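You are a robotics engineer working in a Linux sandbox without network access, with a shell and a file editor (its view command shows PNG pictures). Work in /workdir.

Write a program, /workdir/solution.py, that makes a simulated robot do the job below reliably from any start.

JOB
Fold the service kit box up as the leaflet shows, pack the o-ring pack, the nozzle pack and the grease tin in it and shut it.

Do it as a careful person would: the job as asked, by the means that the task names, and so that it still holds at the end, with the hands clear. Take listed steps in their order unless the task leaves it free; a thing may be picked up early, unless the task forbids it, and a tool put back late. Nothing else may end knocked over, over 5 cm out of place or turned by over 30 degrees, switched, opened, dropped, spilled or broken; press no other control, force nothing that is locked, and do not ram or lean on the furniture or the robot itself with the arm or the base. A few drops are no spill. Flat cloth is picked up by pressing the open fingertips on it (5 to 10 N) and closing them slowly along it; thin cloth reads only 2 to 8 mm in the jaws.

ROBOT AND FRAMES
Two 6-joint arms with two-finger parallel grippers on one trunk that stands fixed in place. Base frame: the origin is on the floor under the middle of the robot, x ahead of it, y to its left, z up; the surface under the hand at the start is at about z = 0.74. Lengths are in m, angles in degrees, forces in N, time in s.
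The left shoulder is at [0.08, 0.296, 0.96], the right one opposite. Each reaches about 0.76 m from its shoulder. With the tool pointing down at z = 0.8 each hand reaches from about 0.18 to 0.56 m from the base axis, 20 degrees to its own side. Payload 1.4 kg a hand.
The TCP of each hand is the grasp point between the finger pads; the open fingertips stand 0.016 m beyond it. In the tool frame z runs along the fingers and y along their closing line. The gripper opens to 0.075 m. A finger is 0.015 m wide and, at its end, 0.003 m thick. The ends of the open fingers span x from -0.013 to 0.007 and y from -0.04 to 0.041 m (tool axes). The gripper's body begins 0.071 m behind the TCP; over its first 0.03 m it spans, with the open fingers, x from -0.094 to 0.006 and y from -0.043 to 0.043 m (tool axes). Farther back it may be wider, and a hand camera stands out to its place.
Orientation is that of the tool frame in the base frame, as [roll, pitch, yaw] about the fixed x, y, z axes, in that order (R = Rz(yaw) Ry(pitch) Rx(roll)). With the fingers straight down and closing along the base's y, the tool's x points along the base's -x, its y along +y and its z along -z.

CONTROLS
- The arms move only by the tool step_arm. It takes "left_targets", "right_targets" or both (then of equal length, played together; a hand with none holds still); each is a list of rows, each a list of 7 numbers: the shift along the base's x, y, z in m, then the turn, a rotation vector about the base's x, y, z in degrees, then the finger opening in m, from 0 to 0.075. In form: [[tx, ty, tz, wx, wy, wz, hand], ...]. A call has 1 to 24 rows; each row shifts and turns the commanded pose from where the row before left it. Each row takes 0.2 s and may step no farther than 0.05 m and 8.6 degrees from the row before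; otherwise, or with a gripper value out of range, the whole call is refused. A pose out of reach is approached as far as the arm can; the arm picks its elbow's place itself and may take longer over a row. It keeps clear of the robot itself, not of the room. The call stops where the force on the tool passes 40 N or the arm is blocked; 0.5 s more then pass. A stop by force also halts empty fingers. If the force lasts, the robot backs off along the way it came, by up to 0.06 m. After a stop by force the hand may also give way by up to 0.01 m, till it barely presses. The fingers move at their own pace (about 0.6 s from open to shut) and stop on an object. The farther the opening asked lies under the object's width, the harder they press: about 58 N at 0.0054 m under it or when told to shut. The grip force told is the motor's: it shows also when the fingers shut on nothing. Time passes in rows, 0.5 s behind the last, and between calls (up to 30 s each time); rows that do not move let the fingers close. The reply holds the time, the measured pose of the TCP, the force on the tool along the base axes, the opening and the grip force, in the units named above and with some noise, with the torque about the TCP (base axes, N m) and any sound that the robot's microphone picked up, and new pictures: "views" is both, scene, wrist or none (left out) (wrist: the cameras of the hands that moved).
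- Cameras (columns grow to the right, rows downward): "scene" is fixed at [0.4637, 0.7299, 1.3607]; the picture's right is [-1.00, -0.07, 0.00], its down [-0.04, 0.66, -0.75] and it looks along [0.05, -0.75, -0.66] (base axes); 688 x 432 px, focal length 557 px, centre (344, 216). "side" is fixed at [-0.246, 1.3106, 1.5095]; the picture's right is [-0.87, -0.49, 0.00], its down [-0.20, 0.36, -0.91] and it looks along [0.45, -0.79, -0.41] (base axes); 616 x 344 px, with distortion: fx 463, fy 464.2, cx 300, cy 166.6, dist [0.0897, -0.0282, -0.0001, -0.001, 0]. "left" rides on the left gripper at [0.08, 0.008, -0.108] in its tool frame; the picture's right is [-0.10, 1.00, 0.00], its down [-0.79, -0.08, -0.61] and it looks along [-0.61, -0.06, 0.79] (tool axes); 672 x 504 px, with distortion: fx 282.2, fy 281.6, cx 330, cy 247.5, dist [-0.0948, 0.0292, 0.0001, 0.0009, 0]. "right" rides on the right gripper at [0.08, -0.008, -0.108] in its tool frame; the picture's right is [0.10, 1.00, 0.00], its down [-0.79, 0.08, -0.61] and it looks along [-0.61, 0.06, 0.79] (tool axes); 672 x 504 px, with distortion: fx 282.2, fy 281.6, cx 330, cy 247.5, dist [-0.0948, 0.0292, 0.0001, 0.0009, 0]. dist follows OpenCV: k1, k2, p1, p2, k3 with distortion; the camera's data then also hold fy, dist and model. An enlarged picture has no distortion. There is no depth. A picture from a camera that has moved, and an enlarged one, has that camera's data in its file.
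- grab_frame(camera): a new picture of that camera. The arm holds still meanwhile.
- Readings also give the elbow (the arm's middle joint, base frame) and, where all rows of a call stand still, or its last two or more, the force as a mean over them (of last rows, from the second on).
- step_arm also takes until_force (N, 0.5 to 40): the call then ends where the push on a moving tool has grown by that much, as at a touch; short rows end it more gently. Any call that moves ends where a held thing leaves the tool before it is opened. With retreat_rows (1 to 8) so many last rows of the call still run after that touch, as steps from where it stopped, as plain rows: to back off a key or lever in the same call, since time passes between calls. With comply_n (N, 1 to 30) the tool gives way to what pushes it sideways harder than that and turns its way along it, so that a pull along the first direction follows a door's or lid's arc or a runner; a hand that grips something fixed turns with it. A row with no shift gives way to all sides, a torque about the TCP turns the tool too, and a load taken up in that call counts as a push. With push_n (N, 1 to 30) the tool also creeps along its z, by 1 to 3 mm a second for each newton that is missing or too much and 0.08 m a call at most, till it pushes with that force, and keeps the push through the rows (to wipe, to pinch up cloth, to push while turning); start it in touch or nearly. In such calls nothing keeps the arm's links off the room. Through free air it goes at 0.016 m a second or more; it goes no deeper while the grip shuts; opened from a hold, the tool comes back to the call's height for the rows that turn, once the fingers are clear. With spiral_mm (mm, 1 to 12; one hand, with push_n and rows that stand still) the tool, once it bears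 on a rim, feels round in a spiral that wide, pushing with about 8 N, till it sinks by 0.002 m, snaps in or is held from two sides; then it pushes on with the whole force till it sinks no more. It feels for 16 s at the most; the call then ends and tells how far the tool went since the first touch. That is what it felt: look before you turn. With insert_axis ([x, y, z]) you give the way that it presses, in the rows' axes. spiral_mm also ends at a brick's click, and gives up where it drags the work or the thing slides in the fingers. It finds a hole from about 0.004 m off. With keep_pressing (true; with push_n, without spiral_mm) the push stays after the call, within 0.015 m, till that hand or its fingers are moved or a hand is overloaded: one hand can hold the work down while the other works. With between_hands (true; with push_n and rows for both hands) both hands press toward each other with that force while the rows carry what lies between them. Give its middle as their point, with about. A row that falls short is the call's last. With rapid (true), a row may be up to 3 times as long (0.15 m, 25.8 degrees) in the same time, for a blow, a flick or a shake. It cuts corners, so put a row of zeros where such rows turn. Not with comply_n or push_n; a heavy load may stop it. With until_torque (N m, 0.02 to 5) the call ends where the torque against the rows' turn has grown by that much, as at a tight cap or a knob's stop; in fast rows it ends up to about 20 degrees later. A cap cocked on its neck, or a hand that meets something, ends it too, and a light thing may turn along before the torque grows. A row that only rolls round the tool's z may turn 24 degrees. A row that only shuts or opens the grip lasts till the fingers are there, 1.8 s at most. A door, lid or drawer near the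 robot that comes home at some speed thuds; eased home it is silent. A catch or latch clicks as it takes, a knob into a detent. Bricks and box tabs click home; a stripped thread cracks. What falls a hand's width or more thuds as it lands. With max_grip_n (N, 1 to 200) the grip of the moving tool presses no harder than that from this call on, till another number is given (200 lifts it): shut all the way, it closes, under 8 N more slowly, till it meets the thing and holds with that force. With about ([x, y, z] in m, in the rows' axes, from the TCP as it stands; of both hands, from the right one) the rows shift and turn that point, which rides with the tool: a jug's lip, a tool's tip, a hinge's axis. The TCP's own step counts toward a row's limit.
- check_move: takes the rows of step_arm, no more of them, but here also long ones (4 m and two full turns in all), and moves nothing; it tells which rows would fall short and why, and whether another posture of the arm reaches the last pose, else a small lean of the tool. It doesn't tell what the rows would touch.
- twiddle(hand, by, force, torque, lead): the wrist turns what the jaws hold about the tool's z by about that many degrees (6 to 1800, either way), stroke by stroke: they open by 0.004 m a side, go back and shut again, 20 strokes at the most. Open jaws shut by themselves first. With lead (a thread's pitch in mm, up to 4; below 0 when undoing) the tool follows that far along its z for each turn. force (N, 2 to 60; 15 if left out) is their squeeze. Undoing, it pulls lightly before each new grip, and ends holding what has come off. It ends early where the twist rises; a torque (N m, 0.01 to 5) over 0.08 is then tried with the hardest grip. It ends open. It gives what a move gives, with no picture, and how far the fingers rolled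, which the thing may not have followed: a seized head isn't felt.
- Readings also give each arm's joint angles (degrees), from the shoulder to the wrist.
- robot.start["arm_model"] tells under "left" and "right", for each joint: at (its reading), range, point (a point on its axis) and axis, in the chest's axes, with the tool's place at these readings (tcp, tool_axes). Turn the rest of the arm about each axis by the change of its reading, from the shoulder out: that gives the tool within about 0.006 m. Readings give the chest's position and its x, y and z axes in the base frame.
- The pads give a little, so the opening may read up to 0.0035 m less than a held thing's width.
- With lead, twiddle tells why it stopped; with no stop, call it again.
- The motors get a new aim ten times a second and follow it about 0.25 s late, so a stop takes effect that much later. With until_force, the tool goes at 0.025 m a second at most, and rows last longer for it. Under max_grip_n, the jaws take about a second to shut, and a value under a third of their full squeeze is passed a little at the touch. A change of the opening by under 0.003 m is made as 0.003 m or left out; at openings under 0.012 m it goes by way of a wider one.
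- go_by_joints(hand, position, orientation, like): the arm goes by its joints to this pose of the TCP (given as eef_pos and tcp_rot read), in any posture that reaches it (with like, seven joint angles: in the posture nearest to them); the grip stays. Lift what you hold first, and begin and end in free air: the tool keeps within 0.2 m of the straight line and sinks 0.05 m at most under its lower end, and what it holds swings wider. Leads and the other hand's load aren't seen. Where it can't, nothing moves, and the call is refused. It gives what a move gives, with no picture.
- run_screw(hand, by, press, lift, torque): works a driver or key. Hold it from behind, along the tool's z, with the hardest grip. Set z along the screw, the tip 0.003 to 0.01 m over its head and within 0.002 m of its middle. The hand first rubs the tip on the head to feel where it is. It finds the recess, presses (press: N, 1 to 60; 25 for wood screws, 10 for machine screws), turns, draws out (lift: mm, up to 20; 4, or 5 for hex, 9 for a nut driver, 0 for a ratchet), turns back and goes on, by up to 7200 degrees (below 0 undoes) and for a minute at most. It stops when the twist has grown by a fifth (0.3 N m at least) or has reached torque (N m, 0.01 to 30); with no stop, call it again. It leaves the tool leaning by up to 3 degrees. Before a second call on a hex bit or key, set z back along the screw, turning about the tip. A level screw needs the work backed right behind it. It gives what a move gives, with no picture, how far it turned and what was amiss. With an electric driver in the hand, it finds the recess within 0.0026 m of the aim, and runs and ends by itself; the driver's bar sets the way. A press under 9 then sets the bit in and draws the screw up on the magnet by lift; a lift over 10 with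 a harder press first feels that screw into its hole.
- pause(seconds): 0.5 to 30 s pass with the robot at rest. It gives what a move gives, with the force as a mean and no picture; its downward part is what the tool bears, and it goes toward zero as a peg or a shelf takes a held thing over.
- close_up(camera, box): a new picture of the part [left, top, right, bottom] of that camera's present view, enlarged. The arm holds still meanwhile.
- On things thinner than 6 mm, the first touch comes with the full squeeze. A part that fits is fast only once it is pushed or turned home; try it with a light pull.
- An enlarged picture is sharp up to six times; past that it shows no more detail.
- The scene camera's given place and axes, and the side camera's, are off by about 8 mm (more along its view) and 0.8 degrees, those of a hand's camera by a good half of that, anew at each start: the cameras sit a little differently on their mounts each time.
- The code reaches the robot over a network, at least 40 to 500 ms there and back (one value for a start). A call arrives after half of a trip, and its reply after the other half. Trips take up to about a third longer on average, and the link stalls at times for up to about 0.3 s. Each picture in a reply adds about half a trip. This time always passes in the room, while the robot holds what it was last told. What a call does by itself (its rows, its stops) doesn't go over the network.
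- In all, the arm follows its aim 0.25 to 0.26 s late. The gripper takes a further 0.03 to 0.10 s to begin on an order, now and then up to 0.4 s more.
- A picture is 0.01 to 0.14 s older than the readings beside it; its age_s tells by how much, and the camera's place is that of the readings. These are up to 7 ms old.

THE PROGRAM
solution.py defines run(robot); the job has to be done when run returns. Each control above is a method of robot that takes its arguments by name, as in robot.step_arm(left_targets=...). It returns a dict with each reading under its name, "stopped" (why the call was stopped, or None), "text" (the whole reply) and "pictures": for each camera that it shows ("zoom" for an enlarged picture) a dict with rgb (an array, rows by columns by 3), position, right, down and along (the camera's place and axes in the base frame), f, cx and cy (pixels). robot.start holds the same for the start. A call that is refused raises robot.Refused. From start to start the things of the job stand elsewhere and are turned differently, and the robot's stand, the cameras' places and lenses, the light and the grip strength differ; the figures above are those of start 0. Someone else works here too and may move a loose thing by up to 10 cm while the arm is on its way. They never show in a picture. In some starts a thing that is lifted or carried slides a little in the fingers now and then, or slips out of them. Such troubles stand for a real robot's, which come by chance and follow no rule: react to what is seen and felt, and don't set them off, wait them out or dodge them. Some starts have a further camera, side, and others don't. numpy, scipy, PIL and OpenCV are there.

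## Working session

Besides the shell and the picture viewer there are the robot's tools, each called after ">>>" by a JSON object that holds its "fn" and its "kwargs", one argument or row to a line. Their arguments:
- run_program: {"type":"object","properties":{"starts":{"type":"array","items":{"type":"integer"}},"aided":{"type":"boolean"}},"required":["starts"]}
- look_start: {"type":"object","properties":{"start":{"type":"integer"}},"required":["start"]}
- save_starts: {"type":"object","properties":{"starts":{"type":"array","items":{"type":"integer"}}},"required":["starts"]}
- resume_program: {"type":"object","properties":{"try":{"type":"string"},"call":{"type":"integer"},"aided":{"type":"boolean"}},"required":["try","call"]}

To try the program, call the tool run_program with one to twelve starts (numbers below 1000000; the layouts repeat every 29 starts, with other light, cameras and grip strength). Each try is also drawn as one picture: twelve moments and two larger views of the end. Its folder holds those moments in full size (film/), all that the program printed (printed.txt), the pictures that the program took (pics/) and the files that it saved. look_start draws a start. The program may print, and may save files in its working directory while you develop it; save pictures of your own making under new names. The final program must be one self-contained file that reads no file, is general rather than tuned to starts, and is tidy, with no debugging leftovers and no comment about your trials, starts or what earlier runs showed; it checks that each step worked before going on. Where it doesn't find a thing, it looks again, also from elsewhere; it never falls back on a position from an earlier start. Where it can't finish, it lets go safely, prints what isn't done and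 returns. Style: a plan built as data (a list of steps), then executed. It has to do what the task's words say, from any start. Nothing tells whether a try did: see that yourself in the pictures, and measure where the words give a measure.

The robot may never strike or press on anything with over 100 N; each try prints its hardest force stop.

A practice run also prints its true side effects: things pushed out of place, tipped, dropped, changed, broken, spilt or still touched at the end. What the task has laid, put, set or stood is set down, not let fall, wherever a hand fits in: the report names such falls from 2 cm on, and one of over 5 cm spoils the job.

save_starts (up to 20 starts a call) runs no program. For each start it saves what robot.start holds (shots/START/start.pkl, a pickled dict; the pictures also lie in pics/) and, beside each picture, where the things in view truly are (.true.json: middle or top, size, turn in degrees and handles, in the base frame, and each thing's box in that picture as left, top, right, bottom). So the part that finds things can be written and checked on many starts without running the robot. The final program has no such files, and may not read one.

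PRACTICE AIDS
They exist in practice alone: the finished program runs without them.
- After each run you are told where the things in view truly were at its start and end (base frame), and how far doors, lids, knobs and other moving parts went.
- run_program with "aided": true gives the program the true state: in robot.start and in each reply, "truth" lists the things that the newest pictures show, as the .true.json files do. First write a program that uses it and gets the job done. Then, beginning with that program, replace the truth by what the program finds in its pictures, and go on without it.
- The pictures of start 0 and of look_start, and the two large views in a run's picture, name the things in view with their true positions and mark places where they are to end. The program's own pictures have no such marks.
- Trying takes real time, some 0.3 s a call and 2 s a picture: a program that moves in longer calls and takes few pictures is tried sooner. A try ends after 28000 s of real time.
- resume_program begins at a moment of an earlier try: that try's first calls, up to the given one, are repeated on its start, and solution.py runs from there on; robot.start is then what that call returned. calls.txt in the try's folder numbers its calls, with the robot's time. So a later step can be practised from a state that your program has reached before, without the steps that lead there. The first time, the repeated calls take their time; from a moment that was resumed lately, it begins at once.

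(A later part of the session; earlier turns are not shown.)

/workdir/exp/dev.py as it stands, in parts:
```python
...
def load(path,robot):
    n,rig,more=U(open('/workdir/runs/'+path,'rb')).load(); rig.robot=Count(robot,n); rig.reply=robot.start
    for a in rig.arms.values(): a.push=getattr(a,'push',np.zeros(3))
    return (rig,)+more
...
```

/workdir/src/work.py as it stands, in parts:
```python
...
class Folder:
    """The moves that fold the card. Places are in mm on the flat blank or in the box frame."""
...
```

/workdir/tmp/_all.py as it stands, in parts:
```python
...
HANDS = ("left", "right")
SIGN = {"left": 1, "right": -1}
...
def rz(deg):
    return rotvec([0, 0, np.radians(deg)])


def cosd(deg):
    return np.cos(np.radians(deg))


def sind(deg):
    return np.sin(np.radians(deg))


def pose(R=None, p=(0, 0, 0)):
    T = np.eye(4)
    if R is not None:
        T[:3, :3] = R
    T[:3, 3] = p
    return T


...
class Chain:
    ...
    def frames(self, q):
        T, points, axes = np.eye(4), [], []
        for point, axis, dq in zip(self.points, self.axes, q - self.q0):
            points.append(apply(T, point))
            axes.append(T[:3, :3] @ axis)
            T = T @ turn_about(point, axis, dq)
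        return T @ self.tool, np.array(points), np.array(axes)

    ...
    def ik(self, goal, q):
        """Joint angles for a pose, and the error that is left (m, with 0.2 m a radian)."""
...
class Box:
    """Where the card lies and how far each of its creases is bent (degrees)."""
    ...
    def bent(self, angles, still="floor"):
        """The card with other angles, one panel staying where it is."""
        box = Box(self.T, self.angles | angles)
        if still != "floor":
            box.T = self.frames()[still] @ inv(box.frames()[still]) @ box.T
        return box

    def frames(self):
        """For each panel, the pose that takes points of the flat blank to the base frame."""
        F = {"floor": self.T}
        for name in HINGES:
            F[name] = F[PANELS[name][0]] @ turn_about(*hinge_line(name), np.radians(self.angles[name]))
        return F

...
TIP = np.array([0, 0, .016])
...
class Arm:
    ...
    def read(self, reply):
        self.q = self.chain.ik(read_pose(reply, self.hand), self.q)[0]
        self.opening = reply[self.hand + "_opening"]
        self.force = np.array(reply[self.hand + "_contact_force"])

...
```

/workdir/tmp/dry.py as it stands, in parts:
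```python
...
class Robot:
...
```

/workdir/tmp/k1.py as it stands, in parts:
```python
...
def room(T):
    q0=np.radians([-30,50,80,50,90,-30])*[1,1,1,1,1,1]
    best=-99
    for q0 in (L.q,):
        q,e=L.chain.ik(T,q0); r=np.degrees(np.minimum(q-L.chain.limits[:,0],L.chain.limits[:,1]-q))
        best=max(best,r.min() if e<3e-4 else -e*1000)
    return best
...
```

>>> {"fn": "resume_program", "kwargs": {
  "try": "047_start2",
  "call": 434,
  "aided": true
}}

```text
start 2: the program ran to its end; ended at 1125 s after 52 calls; force stops 0; side effects: kit mailer roll is still touched; picture: runs/048_start2/film.png
truly, at the start (base frame, m): service kit box middle [0.372, -0.001, 0.741], turned -94.0 degrees; o-ring pack middle [0.488, 0.232, 0.749], turned -163.0 degrees; service kit box inside top [0.374, -0.001, 0.743], turned -94.0 degrees; nozzle pack middle [0.469, -0.18, 0.749], turned 25.0 degrees; grease tin middle [0.334, -0.26, 0.749], turned -130.0 degrees; service kit box right front ear middle [0.27, -0.103, 0.741], turned to -0.0 degrees (shut 90.0, open 0.0); service kit box left front ear middle [0.286, 0.115, 0.741], turned to -0.0 degrees (shut 90.0, open 0.0); service kit box right side middle [0.364, -0.11, 0.741], turned to 0.0 degrees (shut 90.0, open 0.0); service kit box left side middle [0.38, 0.108, 0.741], turned to 0.0 degrees (shut 90.0, open 0.0); service kit box front wall middle [0.281, 0.006, 0.741], turned to -0.0 degrees (shut 90.0, open 0.0); service kit box wall top middle [0.255, 0.008, 0.741], turned to -0.0 degrees (shut 90.0, open 0.0); service kit box inner wall middle [0.23, 0.01, 0.741], turned to 0.0 degrees (shut 90.0, open 0.0); service kit box left back ear middle [0.471, 0.101, 0.741], turned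 to 0.0 degrees (shut 90.0, open 0.0); service kit box right back ear middle [0.455, -0.116, 0.741], turned to 0.0 degrees (shut 90.0, open 0.0); service kit box back wall middle [0.464, -0.008, 0.741], turned to -0.0 degrees (shut 90.0, open 0.0); service kit box left lid wing middle [0.56, 0.084, 0.741], turned to 0.0 degrees (shut 90.0, open 0.0)
truly, at the end (base frame, m): service kit box middle [0.383, 0.052, 0.741], turned -177.0 degrees; o-ring pack middle [0.501, 0.298, 0.749], turned 180.0 degrees; service kit box inside top [0.383, 0.05, 0.743], turned -177.0 degrees; nozzle pack middle [0.443, -0.3, 0.749], turned 0.0 degrees; grease tin middle [0.317, -0.298, 0.749], turned -130.0 degrees; service kit box wall top middle [0.379, 0.118, 0.787], turned to 83.6 degrees (shut 90.0, open 0.0); service kit box lid flap middle [0.391, -0.093, 0.885], turned to 1.2 degrees (shut 90.0, open 0.0); service kit box front wall middle [0.379, 0.121, 0.764], turned to 89.4 degrees (shut 90.0, open 0.0); service kit box inner wall middle [0.38, 0.114, 0.765], turned to 95.5 degrees (shut 90.0, open 0.0); service kit box right front ear middle [0.321, 0.114, 0.765], turned to 89.8 degrees (shut 90.0, open 0.0); service kit box lid middle [0.39, -0.075, 0.805], turned to 77.2 degrees (shut 90.0, open 0.0); service kit box right side middle [0.296, 0.047, 0.764], turned to 88.8 degrees (shut 90.0, open 0.0); service kit box left side middle [0.47, 0.057, 0.764], turned to 88.8 degrees (shut 90.0, open 0.0); service kit box right lid wing middle [0.292, -0.082, 0.807], turned to -1.4 degrees (shut 90.0, open 0.0); service kit box left lid wing middle [0.489, -0.071, 0.807], turned to -1.4 degrees (shut 90.0, open 0.0); service kit box right back ear middle [0.325, -0.017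, 0.764], turned to 89.3 degrees (shut 90.0, open 0.0)
truly, parts that move: service kit box right front ear turns from 90 (shut) to 0 (open) degrees: -0 at the start, -0 to 90.7 on the way, 89.8 at the end; service kit box left front ear turns from 90 (shut) to 0 (open) degrees: -0 at the start, -0 to -0 on the way, -0 at the end; service kit box right side turns from 90 (shut) to 0 (open) degrees: 0 at the start, 0 to 88.8 on the way, 88.8 at the end; service kit box left side turns from 90 (shut) to 0 (open) degrees: 0 at the start, 0 to 88.8 on the way, 88.8 at the end; service kit box front wall turns from 90 (shut) to 0 (open) degrees: -0 at the start, -0 to 90.3 on the way, 89.4 at the end; service kit box wall top turns from 90 (shut) to 0 (open) degrees: -0 at the start, -0 to 83.6 on the way, 83.6 at the end; service kit box inner wall turns from 90 (shut) to 0 (open) degrees: 0 at the start, 0 to 96.4 on the way, 95.5 at the end; service kit box left back ear turns from 90 (shut) to 0 (open) degrees: 0 at the start, 0 to 91 on the way, 90.9 at the end
pin [-18.  -98.4   0.7] F[ -0.1  -2.9 -17.5] o0.0 RBE=89 LBE=89 RS=89 LS=89 IW=96 WT=83 FW=89 box[ 0.   0.  -0.5] -88 t0
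in [  -0.6 -277.6    0.4] F[ 0.1  6.4 -2.1] o40.7 RBE=88 LBE=89 RS=89 LS=89 IW=96 WT=83 box[ 0.   0.  -0.5] -88 t0
top [   0.4 -244.6   98.9] F[-0.4  5.3 -2.6] o40.7 T=3 RBE=88 L=36 LBE=89 RS=89 LS=89 IW=96 WT=83 box[ 0.   0.  -0.5] -88 t0
lifted RBE=88 LBE=89 L=12 RS=89 LS=89 IW=96 WT=83 box[ 0.   0.  -0.5] -88 t0
pin [-3.6 66.6 47. ] F[ -0.2  -2.5 -15. ] o0.0 WT=83 FW=89 IW=96 RFE=90 L=12 RS=89 LS=89 RBE=88 box[-1.   1.   0.5] -88 t0
look box[377.1  51. ] -88.3 FW=89 WT=83 IW=96 L=12 LS=89 LFE=94 LBE=90 RS=89 RFE=90 RBE=88
lid60 [   1.3 -188.3  130.7] F[-0.3  1.4  0. ] o60.3 WT=83 FW=90 IW=96 RFE=91 L=44 RS=89 LS=89 RBE=88 box[ 0.  -0.   1.5] -88 t1
lid100 [ -1.7 -90.1 134.7] F[-0.1  1.1 -0.9] o60.3 WT=83 FW=89 IW=96 RFE=90 L=91 RS=89 LS=89 RBE=88 box[ 0.  -0.  -0.5] -88 t0
lid139 [ -2.1 -15.6  91.2] F[ 0.   1.3 -2.7] o60.3 WT=83 FW=89 IW=96 RFE=90 L=132 RS=89 LS=89 RBE=90 LBE=90 box[ 0.  -0.  -0.5] -88 t0
held 20 [ -2.1 -15.2  91.3] F[ 0.5  1.3 -1.8] o60.3 WT=83 FW=89 IW=96 RFE=90 L=132 RS=89 LS=89 RBE=90 LBE=90 box[ 0.  -0.  -0.5] -88 t0
rest WT=83 FW=90 IW=96 RFE=90 L=76 RS=89 LS=89 RBE=89 box[ 0.  -0.  -0.5] -88 t0
held 60 [ -3.6 -12.7  90.4] F[ 0.9  0.4 -0.7] o60.3 WT=83 FW=89 IW=96 RFE=90 L=131 RS=89 LS=89 RBE=91 LBE=91 box[ 0.  -0.  -0.5] -88 t0
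rest WT=83 FW=89 IW=96 RFE=90 L=77 RS=89 LS=89 RBE=89 box[ 0.  -0.  -0.5] -88 t0
held 120 [ -3.6 -11.4  90.4] F[ 1.   0.1 -0.4] o60.3 WT=84 FW=89 IW=96 RFE=90 L=130 RS=89 LS=89 RBE=91 LBE=91 box[ 1.   1.  -0.5] -87 t0
rest WT=84 FW=89 IW=96 RFE=90 L=77 RS=89 LS=89 RBE=89 box[ 1.   1.  -0.5] -87 t0
checkpoint lid call 486
```

```bash
cd /workdir/tmp; cat lib.py; cat > w1.py <<'E'
import sys; sys.argv=['x']
from dry import *
exec(open('/workdir/exp/dev.py').read(),A.__dict__) if not hasattr(A,'load') else None
rig,box=A.load('047_start2/ck_tray.pkl',Robot()); f=A.Folder(rig,box); arm=rig.arms['right']
print(np.degrees(arm.chain.limits))
def on_wing(box,hand,angle,back,tilt=0,r=28,X=212):
    s=SIGN[hand]; F=box.bent({hand+' wing':angle,'back wall':back}).frames()[hand+' wing']
    z=np.array([-cosd(tilt),-s*sind(tilt),0]); x=np.array([sind(tilt),-s*cosd(tilt),0]); R=np.c_[x,np.cross(z,x),z]
    return F@pose(R,np.array([X,s*(82+r),1.5])/1000-R@TIP)
for x0,y0 in((.38,.05),(.44,.05),(.38,.10)):
  b=A.Box(pose(rz(-90),(x0,y0,.74)))
  for hand in HANDS:
    for back in (25,45,70):
        out=f'{x0} {y0} {hand} {back}: '; q=arm.q
        for ang in (0,20,50,90,130,150,160):
            T=on_wing(b,hand,ang,back,10*(ang>100))
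            best=None
            for q0 in (q,arm.q,arm.q+[.5,0,0,0,-1,1.5],arm.q+[.5,0,0,0,1,-1.5]):
                qq,e=arm.chain.ik(T,q0)
                if best is None or e<best[1]-1e-4: best=qq,e
            q,e=best; room=np.degrees(np.minimum(q-arm.chain.limits[:,0],arm.chain.limits[:,1]-q))
            out+=f' {ang}:'+(f'X{e*1000:.0f}' if e>3e-4 else f'{room.min():.0f}')+f'(J{room.argmin()+1},{np.degrees(q[5]):.0f})'
        print(out)
E
python3 w1.py
```

```text
import sys,os,glob,json
_src=''.join(open('/workdir/'+f).read() for f in ['src/kin.py','src/card.py','src/vision.py','src/motion.py','src/body.py','src/track.py']+[f for f in ['src/find.py','src/work.py','src/task.py'] if os.path.exists('/workdir/'+f)]+['exp/dev.py'])
open('/workdir/tmp/_all.py','w').write(_src)
sys.path.insert(0,'/workdir/tmp')
from _all import *
[[-148.  173.]
 [ -88.  118.]
 [   2.  175.]
 [ -88.   88.]
 [   2.  178.]
 [-118.  118.]]
0.38 0.05 left 25:  0:23(J5,-4) 20:23(J5,-21) 50:23(J5,-47) 90:23(J5,-84) 130:7(J6,-111) 150:X40(J6,-118) 160:X75(J6,-118)
0.38 0.05 left 45:  0:36(J4,9) 20:36(J4,-8) 50:39(J4,-34) 90:45(J5,-70) 130:15(J6,-103) 150:X15(J6,-118) 160:X53(J6,-118)
0.38 0.05 left 70:  0:15(J4,21) 20:12(J4,4) 50:14(J4,-22) 90:24(J4,-58) 130:26(J6,-92) 150:6(J6,-112) 160:X18(J6,-118)
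0.38 0.05 right 25:  0:X168(J6,118) 20:X149(J6,-118) 50:X19(J6,-118) 90:23(J5,-81) 130:31(J5,-50) 150:28(J5,-39) 160:27(J5,-34)
0.38 0.05 right 45:  0:X130(J6,-118) 20:X43(J6,-118) 50:22(J6,-96) 90:39(J3,-59) 130:48(J4,-29) 150:45(J4,-17) 160:44(J4,-10)
0.38 0.05 right 70:  0:X51(J6,-118) 20:8(J6,-110) 50:39(J6,-79) 90:43(J4,-43) 130:27(J4,-12) 150:27(J4,3) 160:28(J4,10)
0.44 0.05 left 25:  0:X2(J4,-3) 20:18(J4,-21) 50:23(J5,-48) 90:23(J5,-85) 130:6(J6,-112) 150:X43(J6,-118) 160:X77(J6,-118)
0.44 0.05 left 45:  0:9(J4,8) 20:3(J3,-10) 50:23(J4,-36) 90:35(J4,-73) 130:12(J6,-106) 150:X26(J6,-118) 160:X63(J6,-118)
0.44 0.05 left 70:  0:X29(J4,19) 20:X33(J4,1) 50:X27(J4,-25) 90:X5(J3,-61) 130:22(J6,-96) 150:1(J6,-117) 160:X34(J6,-118)
0.44 0.05 right 25:  0:X181(J6,118) 20:X149(J6,-118) 50:X25(J6,-118) 90:23(J5,-83) 130:31(J5,-52) 150:28(J5,-40) 160:27(J5,-34)
0.44 0.05 right 45:  0:X151(J6,-118) 20:X67(J6,-118) 50:15(J6,-103) 90:46(J5,-64) 130:40(J4,-33) 150:36(J4,-20) 160:35(J4,-13)
0.44 0.05 right 70:  0:X81(J6,-118) 20:X1(J6,-118) 50:31(J6,-87) 90:38(J4,-50) 130:19(J4,-17) 150:18(J4,-2) 160:18(J4,6)
0.38 0.1 left 25:  0:23(J5,10) 20:24(J5,-7) 50:24(J5,-33) 90:25(J5,-69) 130:20(J6,-98) 150:3(J6,-115) 160:X22(J6,-118)
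0.38 0.1 left 45:  0:41(J4,17) 20:41(J4,-0) 50:44(J4,-26) 90:47(J5,-62) 130:23(J6,-95) 150:4(J6,-114) 160:X21(J6,-118)
0.38 0.1 left 70:  0:2(J4,26) 20:X7(J4,9) 50:X4(J4,-17) 90:19(J4,-53) 130:31(J6,-87) 150:11(J6,-107) 160:1(J6,-117)
0.38 0.1 right 25:  0:X118(J6,-118) 20:X32(J6,-118) 50:14(J3,-94) 90:26(J3,-57) 130:31(J5,-34) 150:28(J5,-22) 160:26(J5,-16)
0.38 0.1 right 45:  0:X74(J6,-118) 20:3(J6,-115) 50:30(J3,-84) 90:42(J3,-48) 130:52(J5,-20) 150:48(J5,-6) 160:46(J5,1)
0.38 0.1 right 70:  0:X26(J6,-118) 20:15(J6,-103) 50:44(J6,-74) 90:42(J4,-38) 130:25(J4,-6) 150:25(J4,9) 160:26(J4,16)
```

```bash
cd /workdir; ls; ls src exp tmp | head -150; wc -l src/*.py; cat build.sh
```

```text
__pycache__
build.sh
exp
pics
runs
shots
solution.py
src
start0
tmp
exp:
dev.py
e1.py
e10.py
e11.py
e12.py
e13.py
e14.py
e15.py
e16.py
e17.py
e18.py
e19.py
e2.py
e20.py
e21.py
e22.py
e23.py
e24.py
e25.py
e26.py
e27.py
e28.py
e29.py
e3.py
e30.py
e31.py
e32.py
e33.py
e4.py
e5.py
e6.py
e7.py
e8.py
e9.py

src:
body.py
card.py
kin.py
motion.py
track.py
vision.py
work.py

tmp:
_all.py
a.png
an1.py
an2.py
an3.py
b.png
ba.pkl
ba.py
ba2.pkl
ba2.py
cal.py
dry.py
env.py
fr.py
geom.py
k1.py
k2.py
lay.py
lay2.py
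leaflet.png
lib.py
m.png
mont.py
plot.py
rect.png
rect.py
survey.png
survey.py
t1.py
t2.py
t3.py
w1.py
   49 src/body.py
   77 src/card.py
  124 src/kin.py
  211 src/motion.py
  212 src/track.py
   46 src/vision.py
  276 src/work.py
  995 total
#!/bin/bash
cd /workdir; cat src/kin.py src/card.py src/vision.py src/motion.py src/body.py src/track.py $(ls src/find.py src/work.py src/task.py 2>/dev/null) "$@" > solution.py; python3 -m py_compile solution.py
```

```bash
cd /workdir; cat src/kin.py src/card.py src/vision.py
```

```text
import re

import numpy as np
import cv2
from scipy.ndimage import map_coordinates
from scipy.optimize import least_squares
from scipy.spatial.transform import Rotation

HANDS = ("left", "right")
SIGN = {"left": 1, "right": -1}
OTHER = {"left": "right", "right": "left"}


def rotvec(v):
    return cv2.Rodrigues(np.asarray(v, float))[0]


def logrot(R):
    return Rotation.from_matrix(R).as_rotvec()


def rx(deg):
    return rotvec([np.radians(deg), 0, 0])


def ry(deg):
    return rotvec([0, np.radians(deg), 0])


def rz(deg):
    return rotvec([0, 0, np.radians(deg)])


def cosd(deg):
    return np.cos(np.radians(deg))


def sind(deg):
    return np.sin(np.radians(deg))


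def pose(R=None, p=(0, 0, 0)):
    T = np.eye(4)
    if R is not None:
        T[:3, :3] = R
    T[:3, 3] = p
    return T


def yaw_of(T):
    return np.degrees(np.arctan2(T[1, 0], T[0, 0]))


def inv(T):
    return pose(T[:3, :3].T, -T[:3, :3].T @ T[:3, 3])


def apply(T, p):
    return np.asarray(p, float) @ T[:3, :3].T + T[:3, 3]


def turn_about(point, axis, rad):
    R = rotvec(np.asarray(axis, float) * rad)
    return pose(R, point - R @ point)


def unit(v):
    v = np.asarray(v, float)
    return v / np.linalg.norm(v)


def difference(A, B):
    """Shift and rotation vector that lead from pose A to pose B."""
    return np.r_[B[:3, 3] - A[:3, 3], logrot(B[:3, :3] @ A[:3, :3].T)]


def shifted(T, d):
    return pose(rotvec(d[3:]) @ T[:3, :3], T[:3, 3] + d[:3])


class Chain:
    """Kinematics of one arm, from the model that the robot reports."""

    REAL = [0, 1, 3, 4, 5, 6]

    def __init__(self, start, hand):
        m = start["arm_model"][hand]
        chest = pose(np.array(start["chest axes"]).T, start["chest position"])
        self.q0 = np.radians(np.array(m["at"])[self.REAL])
        self.limits = np.radians(np.array(m["range"])[self.REAL])
        self.points = apply(chest, np.array(m["point"])[self.REAL])
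        self.axes = np.array([unit(chest[:3, :3] @ m["axis"][i]) for i in self.REAL])
        tool = Rotation.from_matrix(np.array(m["tool_axes"]).T).as_matrix()
        self.tool = chest @ pose(tool, m["tcp"])

    def frames(self, q):
        T, points, axes = np.eye(4), [], []
        for point, axis, dq in zip(self.points, self.axes, q - self.q0):
            points.append(apply(T, point))
            axes.append(T[:3, :3] @ axis)
            T = T @ turn_about(point, axis, dq)
        return T @ self.tool, np.array(points), np.array(axes)

    def fk(self, q):
        return self.frames(q)[0]

    def jacobian(self, q):
        T, points, axes = self.frames(q)
        return T, np.vstack([np.cross(axes, T[:3, 3] - points).T, axes.T])

    def ik(self, goal, q):
        """Joint angles for a pose, and the error that is left (m, with 0.2 m a radian)."""
        weight = np.array([1, 1, 1, .2, .2, .2])
        q = np.array(q, float)
        for _ in range(60):
            T, J = self.jacobian(q)
            e = difference(T, goal) * weight
            if np.linalg.norm(e) < 1e-5:
                break
            J = J * weight[:, None]
            dq = np.linalg.solve(J.T @ J + 1e-5 * np.eye(6), J.T @ e)
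            dq *= min(1, .3 / max(np.abs(dq).max(), 1e-9))
            q = np.clip(q + dq, self.limits[:, 0], self.limits[:, 1])
        return q, float(np.linalg.norm(e))


# ---------------------------------------------------------------- the card
# Box frame: origin on the table under the middle of the floor, x from the front wall to the
# lid, y to the left, z up. Outlines are those of the flat blank, in mm.

TABLE = 0.74
CARD = 0.003


def mirrored(points):
    return [(x, -y) for x, y in points[::-1]]


def both_halves(points):
    return points + mirrored(points)


def card_panels():
    """name: (parent, a point of the hinge, hinge axis, outline clockwise from above)."""
    panels = {
        "floor": (None, None, None, both_halves([(-69.1, 86.5), (69.1, 86.5)])),
        "front wall": ("floor", (-69.1, 0), (0, 1), both_halves([(-114.8, 87.9), (-69.1, 87.9)])),
        "wall top": ("front wall", (-114, 0), (0, 1), both_halves([(-120.9, 83.9), (-114, 83.9)])),
        "inner wall": ("wall top", (-120.9, 0), (0, 1), both_halves(
            [(-163.8, 31.3), (-166.8, 32.8), (-166.8, 63.7), (-163.8, 65.2), (-163.8, 80.9), (-120.9, 83.9)])),
        "back wall": ("floor", (69.1, 0), (0, -1), both_halves([(69.1, 86.7), (114.9, 86.7)])),
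        "lid": ("back wall", (114, 0), (0, -1), both_halves([(114, 83), (243.6, 83)])),
        "tuck": ("lid", (242.6, 0), (0, -1), both_halves([(242.6, 77.9), (280.4, 65.8)])),
    }
    for hand, s in zip(HANDS, (1, -1)):
        for name, parent, point, axis, outline in (
                ("side", "floor", (0, 86.5), (s, 0), [(-66.3, 86.5), (-66.3, 131.8), (66.3, 131.8), (66.3, 86.5)]),
                ("front ear", hand + " side", (-65.7, 110), (0, 1),
                 [(-65.7, 89.8), (-124.3, 89.8), (-124.3, 119.7), (-104.1, 129.8), (-65.7, 129.8)]),
                ("back ear", hand + " side", (65.7, 110), (0, -1),
                 [(65.7, 129.8), (98.7, 129.9), (119.1, 119.8), (119.1, 89.8), (65.7, 89.8)]),
                ("wing", "lid", (178, 82), (s, 0),
                 [(121, 82), (122.4, 89.8), (129.8, 99.9), (144.2, 110.4), (161.7, 119.4), (222.5, 119.4), (237, 82)])):
            panels[f"{hand} {name}"] = (parent, (point[0], s * point[1]), axis, outline if s > 0 else mirrored(outline))
    return panels


PANELS = card_panels()
HINGES = [name for name in PANELS if name != "floor"]
SLOT = [(-60, 29.4), (-60, 65.2), (-64.5, 65.2), (-64.5, 29.4)]


def hinge_line(name):
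    _, point, axis, _ = PANELS[name]
    return np.array([point[0] / 1000, point[1] / 1000, CARD / 2]), np.array([axis[0], axis[1], 0.])


class Box:
    """Where the card lies and how far each of its creases is bent (degrees)."""

    def __init__(self, T, angles=None):
        self.T = T
        self.angles = dict.fromkeys(HINGES, 0.) | (angles or {})

    def bent(self, angles, still="floor"):
        """The card with other angles, one panel staying where it is."""
        box = Box(self.T, self.angles | angles)
        if still != "floor":
            box.T = self.frames()[still] @ inv(box.frames()[still]) @ box.T
        return box

    def frames(self):
        """For each panel, the pose that takes points of the flat blank to the base frame."""
        F = {"floor": self.T}
        for name in HINGES:
            F[name] = F[PANELS[name][0]] @ turn_about(*hinge_line(name), np.radians(self.angles[name]))
        return F

    def at(self, x, y, z, panel="floor"):
        """A point given in mm on the flat blank, carried along by a panel."""
        return apply(self.T if panel == "floor" else self.frames()[panel], np.array([x, y, z]) / 1000)


# ---------------------------------------------------------------- seeing the card

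class View:
    """A picture with its camera."""

    def __init__(self, picture, T=None):
        self.rgb = picture["rgb"]
        self.f = np.array([picture["f"], picture.get("fy", picture["f"])])
        self.c = np.array([picture["cx"], picture["cy"]])
        self.dist = np.array(picture.get("dist", np.zeros(5)), float)
        axes = np.array([picture["right"], picture["down"], picture["along"]]).T
        self.told = pose(Rotation.from_matrix(axes).as_matrix(), picture["position"])
        self.T = self.told if T is None else T
        self.size = np.array(self.rgb.shape[1::-1])
        self.white = cv2.GaussianBlur(self.rgb.min(2).astype(np.float32) / 255, (0, 0), .6)
        self.hidden = np.zeros(self.rgb.shape[:2], np.uint8)

    def project(self, points, T=None):
        """Pixels of points; those behind the camera land far outside the picture."""
        p = apply(inv(self.T if T is None else T), points)
        x = p[..., :2] / np.maximum(p[..., 2:], 1e-3)
        r2 = np.minimum((x ** 2).sum(-1, keepdims=True), 3)
        k1, k2, p1, p2, _ = self.dist
        skew = 2 * x[..., :1] * x[..., 1:] * [p1, p2] + (r2 + 2 * x ** 2) * [p2, p1]
        return (x * (1 + k1 * r2 + k2 * r2 ** 2) + skew) * self.f + self.c - .5

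    def rays(self, pixels):
        K = np.array([[self.f[0], 0, self.c[0] - .5], [0, self.f[1], self.c[1] - .5], [0, 0, 1]])
        x = cv2.undistortPointsIter(np.asarray(pixels, float).reshape(-1, 1, 2), K, self.dist, None, None,
                                    (cv2.TERM_CRITERIA_COUNT, 20, 0))[:, 0]
        return np.c_[x, np.ones(len(x))] @ self.T[:3, :3].T

    def on_level(self, pixels, z):
        d = self.rays(pixels)
        return self.T[:3, 3] + d * ((z - self.T[2, 3]) / np.minimum(d[:, 2:], -1e-3))

    def sample(self, image, pixels):
        p = np.asarray(pixels, np.float32)
        return map_coordinates(image, [p[..., 1], p[..., 0]], order=1, mode="nearest")

    def shows(self, pixels, margin=2):
        inside = ((pixels >= margin) & (pixels < self.size - 1 - margin)).all(-1)
        u = np.clip(np.round(pixels), 0, self.size - 1).astype(int)
        return inside & (self.hidden[u[..., 1], u[..., 0]] == 0)
```

```bash
cd /workdir; cat src/motion.py src/body.py
```

```text
# ---------------------------------------------------------------- moving the arms

DOWN = np.diag([-1., 1., -1.])
TIP = np.array([0, 0, .016])
OPEN = 0.075


def read_pose(reply, hand):
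    R = Rotation.from_euler("xyz", reply[hand + "_tcp_rot"], degrees=True).as_matrix()
    return pose(R, reply[hand + "_eef_pos"])


class Unreachable(Exception):
    pass


class Arm:
    """One arm: its readings, their calibration, and the lead that its soft joints need."""

    FRICTION = np.radians([.43, .45, 1., 1.05, 1.1, .95])
    FRICTION_PER_LOAD = np.radians([0, .16, 0, 0, 0, 0])
    SAG = np.radians([0, -.25, -.15, 0, 0, 0])
    STIFFNESS = np.array([80., 80, 80, 10, 10, 10])
    MOST_LEAD = np.radians(9)
    BACKLASH = np.radians([.13, .1, .04, .06, .07, .08])

    def __init__(self, start, hand):
        self.hand = hand
        self.chain = Chain(start, hand)
        self.q = self.chain.q0
        self.side = np.zeros(6)
        self.push = np.zeros(3)
        self.aim = read_pose(start, hand)
        self.grip = start[hand + "_opening"]
        self.read(start)
        self.told_mount = inv(self.aim) @ View(start["pictures"][hand]).told
        self.mount = self.told_mount
        self.offsets = np.zeros(6)
        self.base = np.eye(4)
        self.flange = np.eye(4)

    def read(self, reply):
        self.q = self.chain.ik(read_pose(reply, self.hand), self.q)[0]
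        self.opening = reply[self.hand + "_opening"]
        self.force = np.array(reply[self.hand + "_contact_force"])

    def true_pose(self, q, side=0):
        return self.base @ self.chain.fk(q + self.offsets - side * self.BACKLASH) @ self.flange

    @property
    def T(self):
        return self.true_pose(self.q, self.side)

    @property
    def camera(self):
        return self.T @ self.mount

    def joints_for(self, T, q, margin=4):
        q, error = self.chain.ik(inv(self.base) @ T @ inv(self.flange), q + self.offsets)
        q = q - self.offsets
        room = np.degrees(np.minimum(q - self.chain.limits[:, 0], self.chain.limits[:, 1] - q))
        if error > 3e-4 or room.min() < margin:
            raise Unreachable(f"{self.hand} hand at {T[:3, 3].round(3)}, joints {np.degrees(q).round()}")
        return q

    def shoulder_load(self, q):
        T, P, A = self.chain.frames(q)
        masses = zip((1, .9, .6, .6), ((P[1] + P[2]) / 2, (P[2] + P[3]) / 2, (P[4] + P[5]) / 2, apply(T, [-.044, 0, -.1])))
        return abs(sum(np.cross(p - P[1], [0, 0, -9.8 * m]) @ A[1] for m, p in masses))

    def lead(self, q, side):
        return side * (self.FRICTION + self.FRICTION_PER_LOAD * self.shoulder_load(q)) + self.SAG

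    def aims_along(self, ways):
        """The commanded poses that make the tool follow these waypoints, and the last sides."""
        q, side, aims = self.q, self.side.copy(), []
        turned = q - side * self.BACKLASH
        for way in ways:
            q = self.joints_for(way.T, q)
            step = q - turned
            moving = np.abs(step) > np.radians(.06)
            side = np.where(step * side > 0, side, np.where(moving, np.sign(step), side))
            turned = np.where(step * side > 0, q, turned)
            extra = self.chain.jacobian(q)[1][:3].T @ way.push / self.STIFFNESS
            extra /= max(np.abs(extra).max() / self.MOST_LEAD, 1)
            side = np.where(~moving & (np.abs(extra) > np.radians(.15)), np.sign(extra), side)
            aims.append(self.chain.fk(q + side * self.BACKLASH + self.lead(q, side) + extra))
        return aims, side

    def steps_along(self, ways, speed):
        steps = [Way(self.T, self.grip, self.push)]
        for way in ways:
            steps += steps[-1].steps_to(way, speed)
        return steps[1:]

    def rows_along(self, steps):
        """The rows of step_arm for these steps, and the state that they leave the arm in.

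        The fingers answer sooner than the arm, so they get their orders a row later.
        """
        aims, side = self.aims_along(steps)
        rows, last = [], self.aim
        openings = [self.grip] + [float(np.clip(way.opening, 0, OPEN)) for way in steps]
        for aim, opening in zip(aims + aims[-1:], openings):
            d = difference(last, aim)
            n = int(max(np.linalg.norm(d[:3]) / .048, np.degrees(np.linalg.norm(d[3:])) / 8.4)) + 1
            rows += [[*map(float, d[:3] / n), *map(float, np.degrees(d[3:] / n)), opening]] * n
            last = aim
        return rows, (last, side, rows[-1][6], steps[-1].push)


class Way:
    """A waypoint: true pose of the tool, finger opening, and the push that it is to give."""

    def __init__(self, T, opening=None, push=(0, 0, 0)):
        self.T, self.opening, self.push = T, opening, np.array(push, float)

    def moved(self, shift, push=(0, 0, 0)):
        return Way(pose(self.T[:3, :3], self.T[:3, 3] + shift), self.opening, push)

    def steps_to(self, other, speed):
        """Waypoints a row apart up to the other, the fingertips going straight."""
        tip = pose(None, TIP)
        d = difference(self.T @ tip, other.T @ tip)
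        turn = np.linalg.norm(d[3:])
        opening = self.opening if other.opening is None else other.opening
        n = int(max(max(np.linalg.norm(d[:3]), .1 * turn) / (speed * .2), turn / .11,
                    np.linalg.norm(other.push - self.push) / 4)) + 1
        return [Way(shifted(self.T @ tip, d * t) @ inv(tip), self.opening + t * (opening - self.opening),
                    self.push + t * (other.push - self.push)) for t in np.arange(1, n + 1) / n]


class Rig:
    """Both arms and the calls to the robot."""

    def __init__(self, robot):
        self.robot = robot
        self.reply = robot.start
        self.arms = {hand: Arm(robot.start, hand) for hand in HANDS}
        self.fixed = {name: View(p) for name, p in robot.start["pictures"].items() if name not in HANDS}

    def take(self, reply):
        self.reply = reply
        for arm in self.arms.values():
            arm.read(reply)
        return reply

    def move(self, paths, speed=.1, **options):
        """Take hands through lists of waypoints, together. Tells whether they got through.

        Card that slides out from between open fingers ends a call too; the move then goes on.
        """
        paths = {hand: self.arms[hand].steps_along(ways, speed) for hand, ways in paths.items()}
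        while True:
            plans = {hand: self.arms[hand].rows_along(ways) for hand, ways in paths.items()}
            count = max(len(rows) for rows, _ in plans.values())
            count += count > 4
            rows = {hand + "_targets": rows + [[0] * 6 + rows[-1][6:]] * (count - len(rows)) for hand, (rows, _) in plans.items()}
            for k in range(0, count, 24):
                reply = self.take(self.robot.step_arm(**{name: part[k:k + 24] for name, part in rows.items()}, **options))
                if reply["stopped"]:
                    break
            else:
                for hand, (_, end) in plans.items():
                    arm = self.arms[hand]
                    arm.aim, arm.side, arm.grip, arm.push = end
                return True
            for hand in paths:
                arm = self.arms[hand]
                arm.aim, arm.side, arm.push = read_pose(reply, hand), np.zeros(6), np.zeros(3)
            if "left the tool" not in reply["stopped"] or all(self.arms[hand].grip == 0 for hand in paths):
                return False
            row = k + int(re.search(r"row (\d+)", reply["text"]).group(1))
            paths = {hand: ways[min(row, len(ways)) - 1:] for hand, ways in paths.items()}

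    def go(self, hand, *ways, speed=.1, **options):
        return self.move({hand: ways}, speed, **options)

    def reach(self, hand, *ways, speed=.1, within=.0012):
        """Go through free air and correct what the joints' friction leaves at the end."""
        self.go(hand, *ways, speed=speed)
        for _ in range(4):
            if np.linalg.norm(apply(self.arms[hand].T, TIP) - apply(ways[-1].T, TIP)) < within:
                break
            self.go(hand, ways[-1])

    def follow(self, hand, ways, speed=.04, within=.0015, most=(6, 6, 10)):
        """Go through waypoints against a load, pushing harder where the tool falls behind."""
        arm, more = self.arms[hand], np.zeros(3)
        for way in ways:
            for _ in range(3):
                self.go(hand, Way(way.T, way.opening, way.push + more), speed=speed)
                error = apply(way.T, TIP) - apply(arm.T, TIP)
                J = arm.chain.jacobian(arm.q)[1][:3]
                more = np.clip(more + .7 * np.linalg.solve(J / arm.STIFFNESS @ J.T, error), np.negative(most), most)
                if np.linalg.norm(error) < within:
                    break

    def reset(self, hand, T):
        """Command a pose outright, so that the aim is known again."""
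        arm = self.arms[hand]
        arm.aim, arm.side, arm.push = arm.chain.fk(arm.joints_for(T, arm.q)), np.zeros(6), np.zeros(3)
        self.take(self.robot.go_by_joints(
            hand=hand, position=arm.aim[:3, 3].tolist(), like=self.reply[hand + "_joint angles"],
            orientation=Rotation.from_matrix(arm.aim[:3, :3]).as_euler("xyz", degrees=True).tolist()))

    def grip(self, hand, opening, **options):
        self.arms[hand].grip = opening
        return self.take(self.robot.step_arm(**{hand + "_targets": [[0] * 6 + [float(opening)]] * 2}, **options))


# ---------------------------------------------------------------- the shape of the arms

def block(x, y, z):
    return np.array(np.meshgrid(x, y, z)).reshape(3, -1).T / 1000


def ball(centre, radius):
    d = np.array([v for v in block(*[(-1, 0, 1)] * 3) if v.any()])
    return centre + radius * d / np.linalg.norm(d, axis=1, keepdims=True)


FINGER_SECTIONS = [(16, -4.3, 2.2), (0, -15, 4.5), (-15, -29, 8), (-31, -48, 15), (-50, -80, 22)]


def hand_parts(opening):
    """Convex pieces of a hand in its tool frame, each as its corners."""
    parts = [block((-94, 7), (-50, 50), (-71, -101)), block((-75, -13), (-31, 31), (-101, -190)),
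             block((-14, 90), (-16, 16), (-112, -128)), block((76, 108), (-24, 24), (-108, -138))]
    for s in (1, -1):
        y = s * opening * 500
        sections = [block((x, 7), (y, y + s * thick), z) for z, x, thick in FINGER_SECTIONS]
        parts += [np.vstack(pair) for pair in zip(sections, sections[1:])]
        parts.append(block((-94, 8), (y - s * 3, y + s * 23), (-50, -71)))
    return parts


def arm_parts(arm):
    """Convex pieces of a whole arm in the base frame."""
    _, P, A = arm.chain.frames(arm.q + arm.offsets)
    P = apply(arm.base, P)
    links = [(P[1], .05, P[2], .055), (P[2], .055, P[3], .045), (P[3], .048, P[4], .042), (P[4], .042, P[5], .036)]
    return [apply(arm.T, part) for part in hand_parts(arm.opening)] + [
        np.vstack([ball(a, r), ball(b, t)]) for a, r, b, t in links]


def silhouette(view, parts, margin):
    """Mask of the pixels that convex pieces cover."""
    mask = np.zeros(view.rgb.shape[:2], np.uint8)
    for part in parts:
        a, b = np.triu_indices(len(part), 1)
        if apply(inv(view.T), part)[:, 2].min() < .05:
            part = np.vstack([part[a] + t * (part[b] - part[a]) for t in np.linspace(0, 1, 9)])
        p = apply(inv(view.T), part)
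        ahead = (p[:, 2] > .01) & (np.hypot(p[:, 0], p[:, 1]) < 2.5 * p[:, 2])
        if ahead.sum() > 2:
            cv2.fillConvexPoly(mask, cv2.convexHull(view.project(part[ahead]).round().astype(np.int32)), 1)
    return cv2.dilate(mask, np.ones((2 * margin + 1,) * 2, np.uint8))
```

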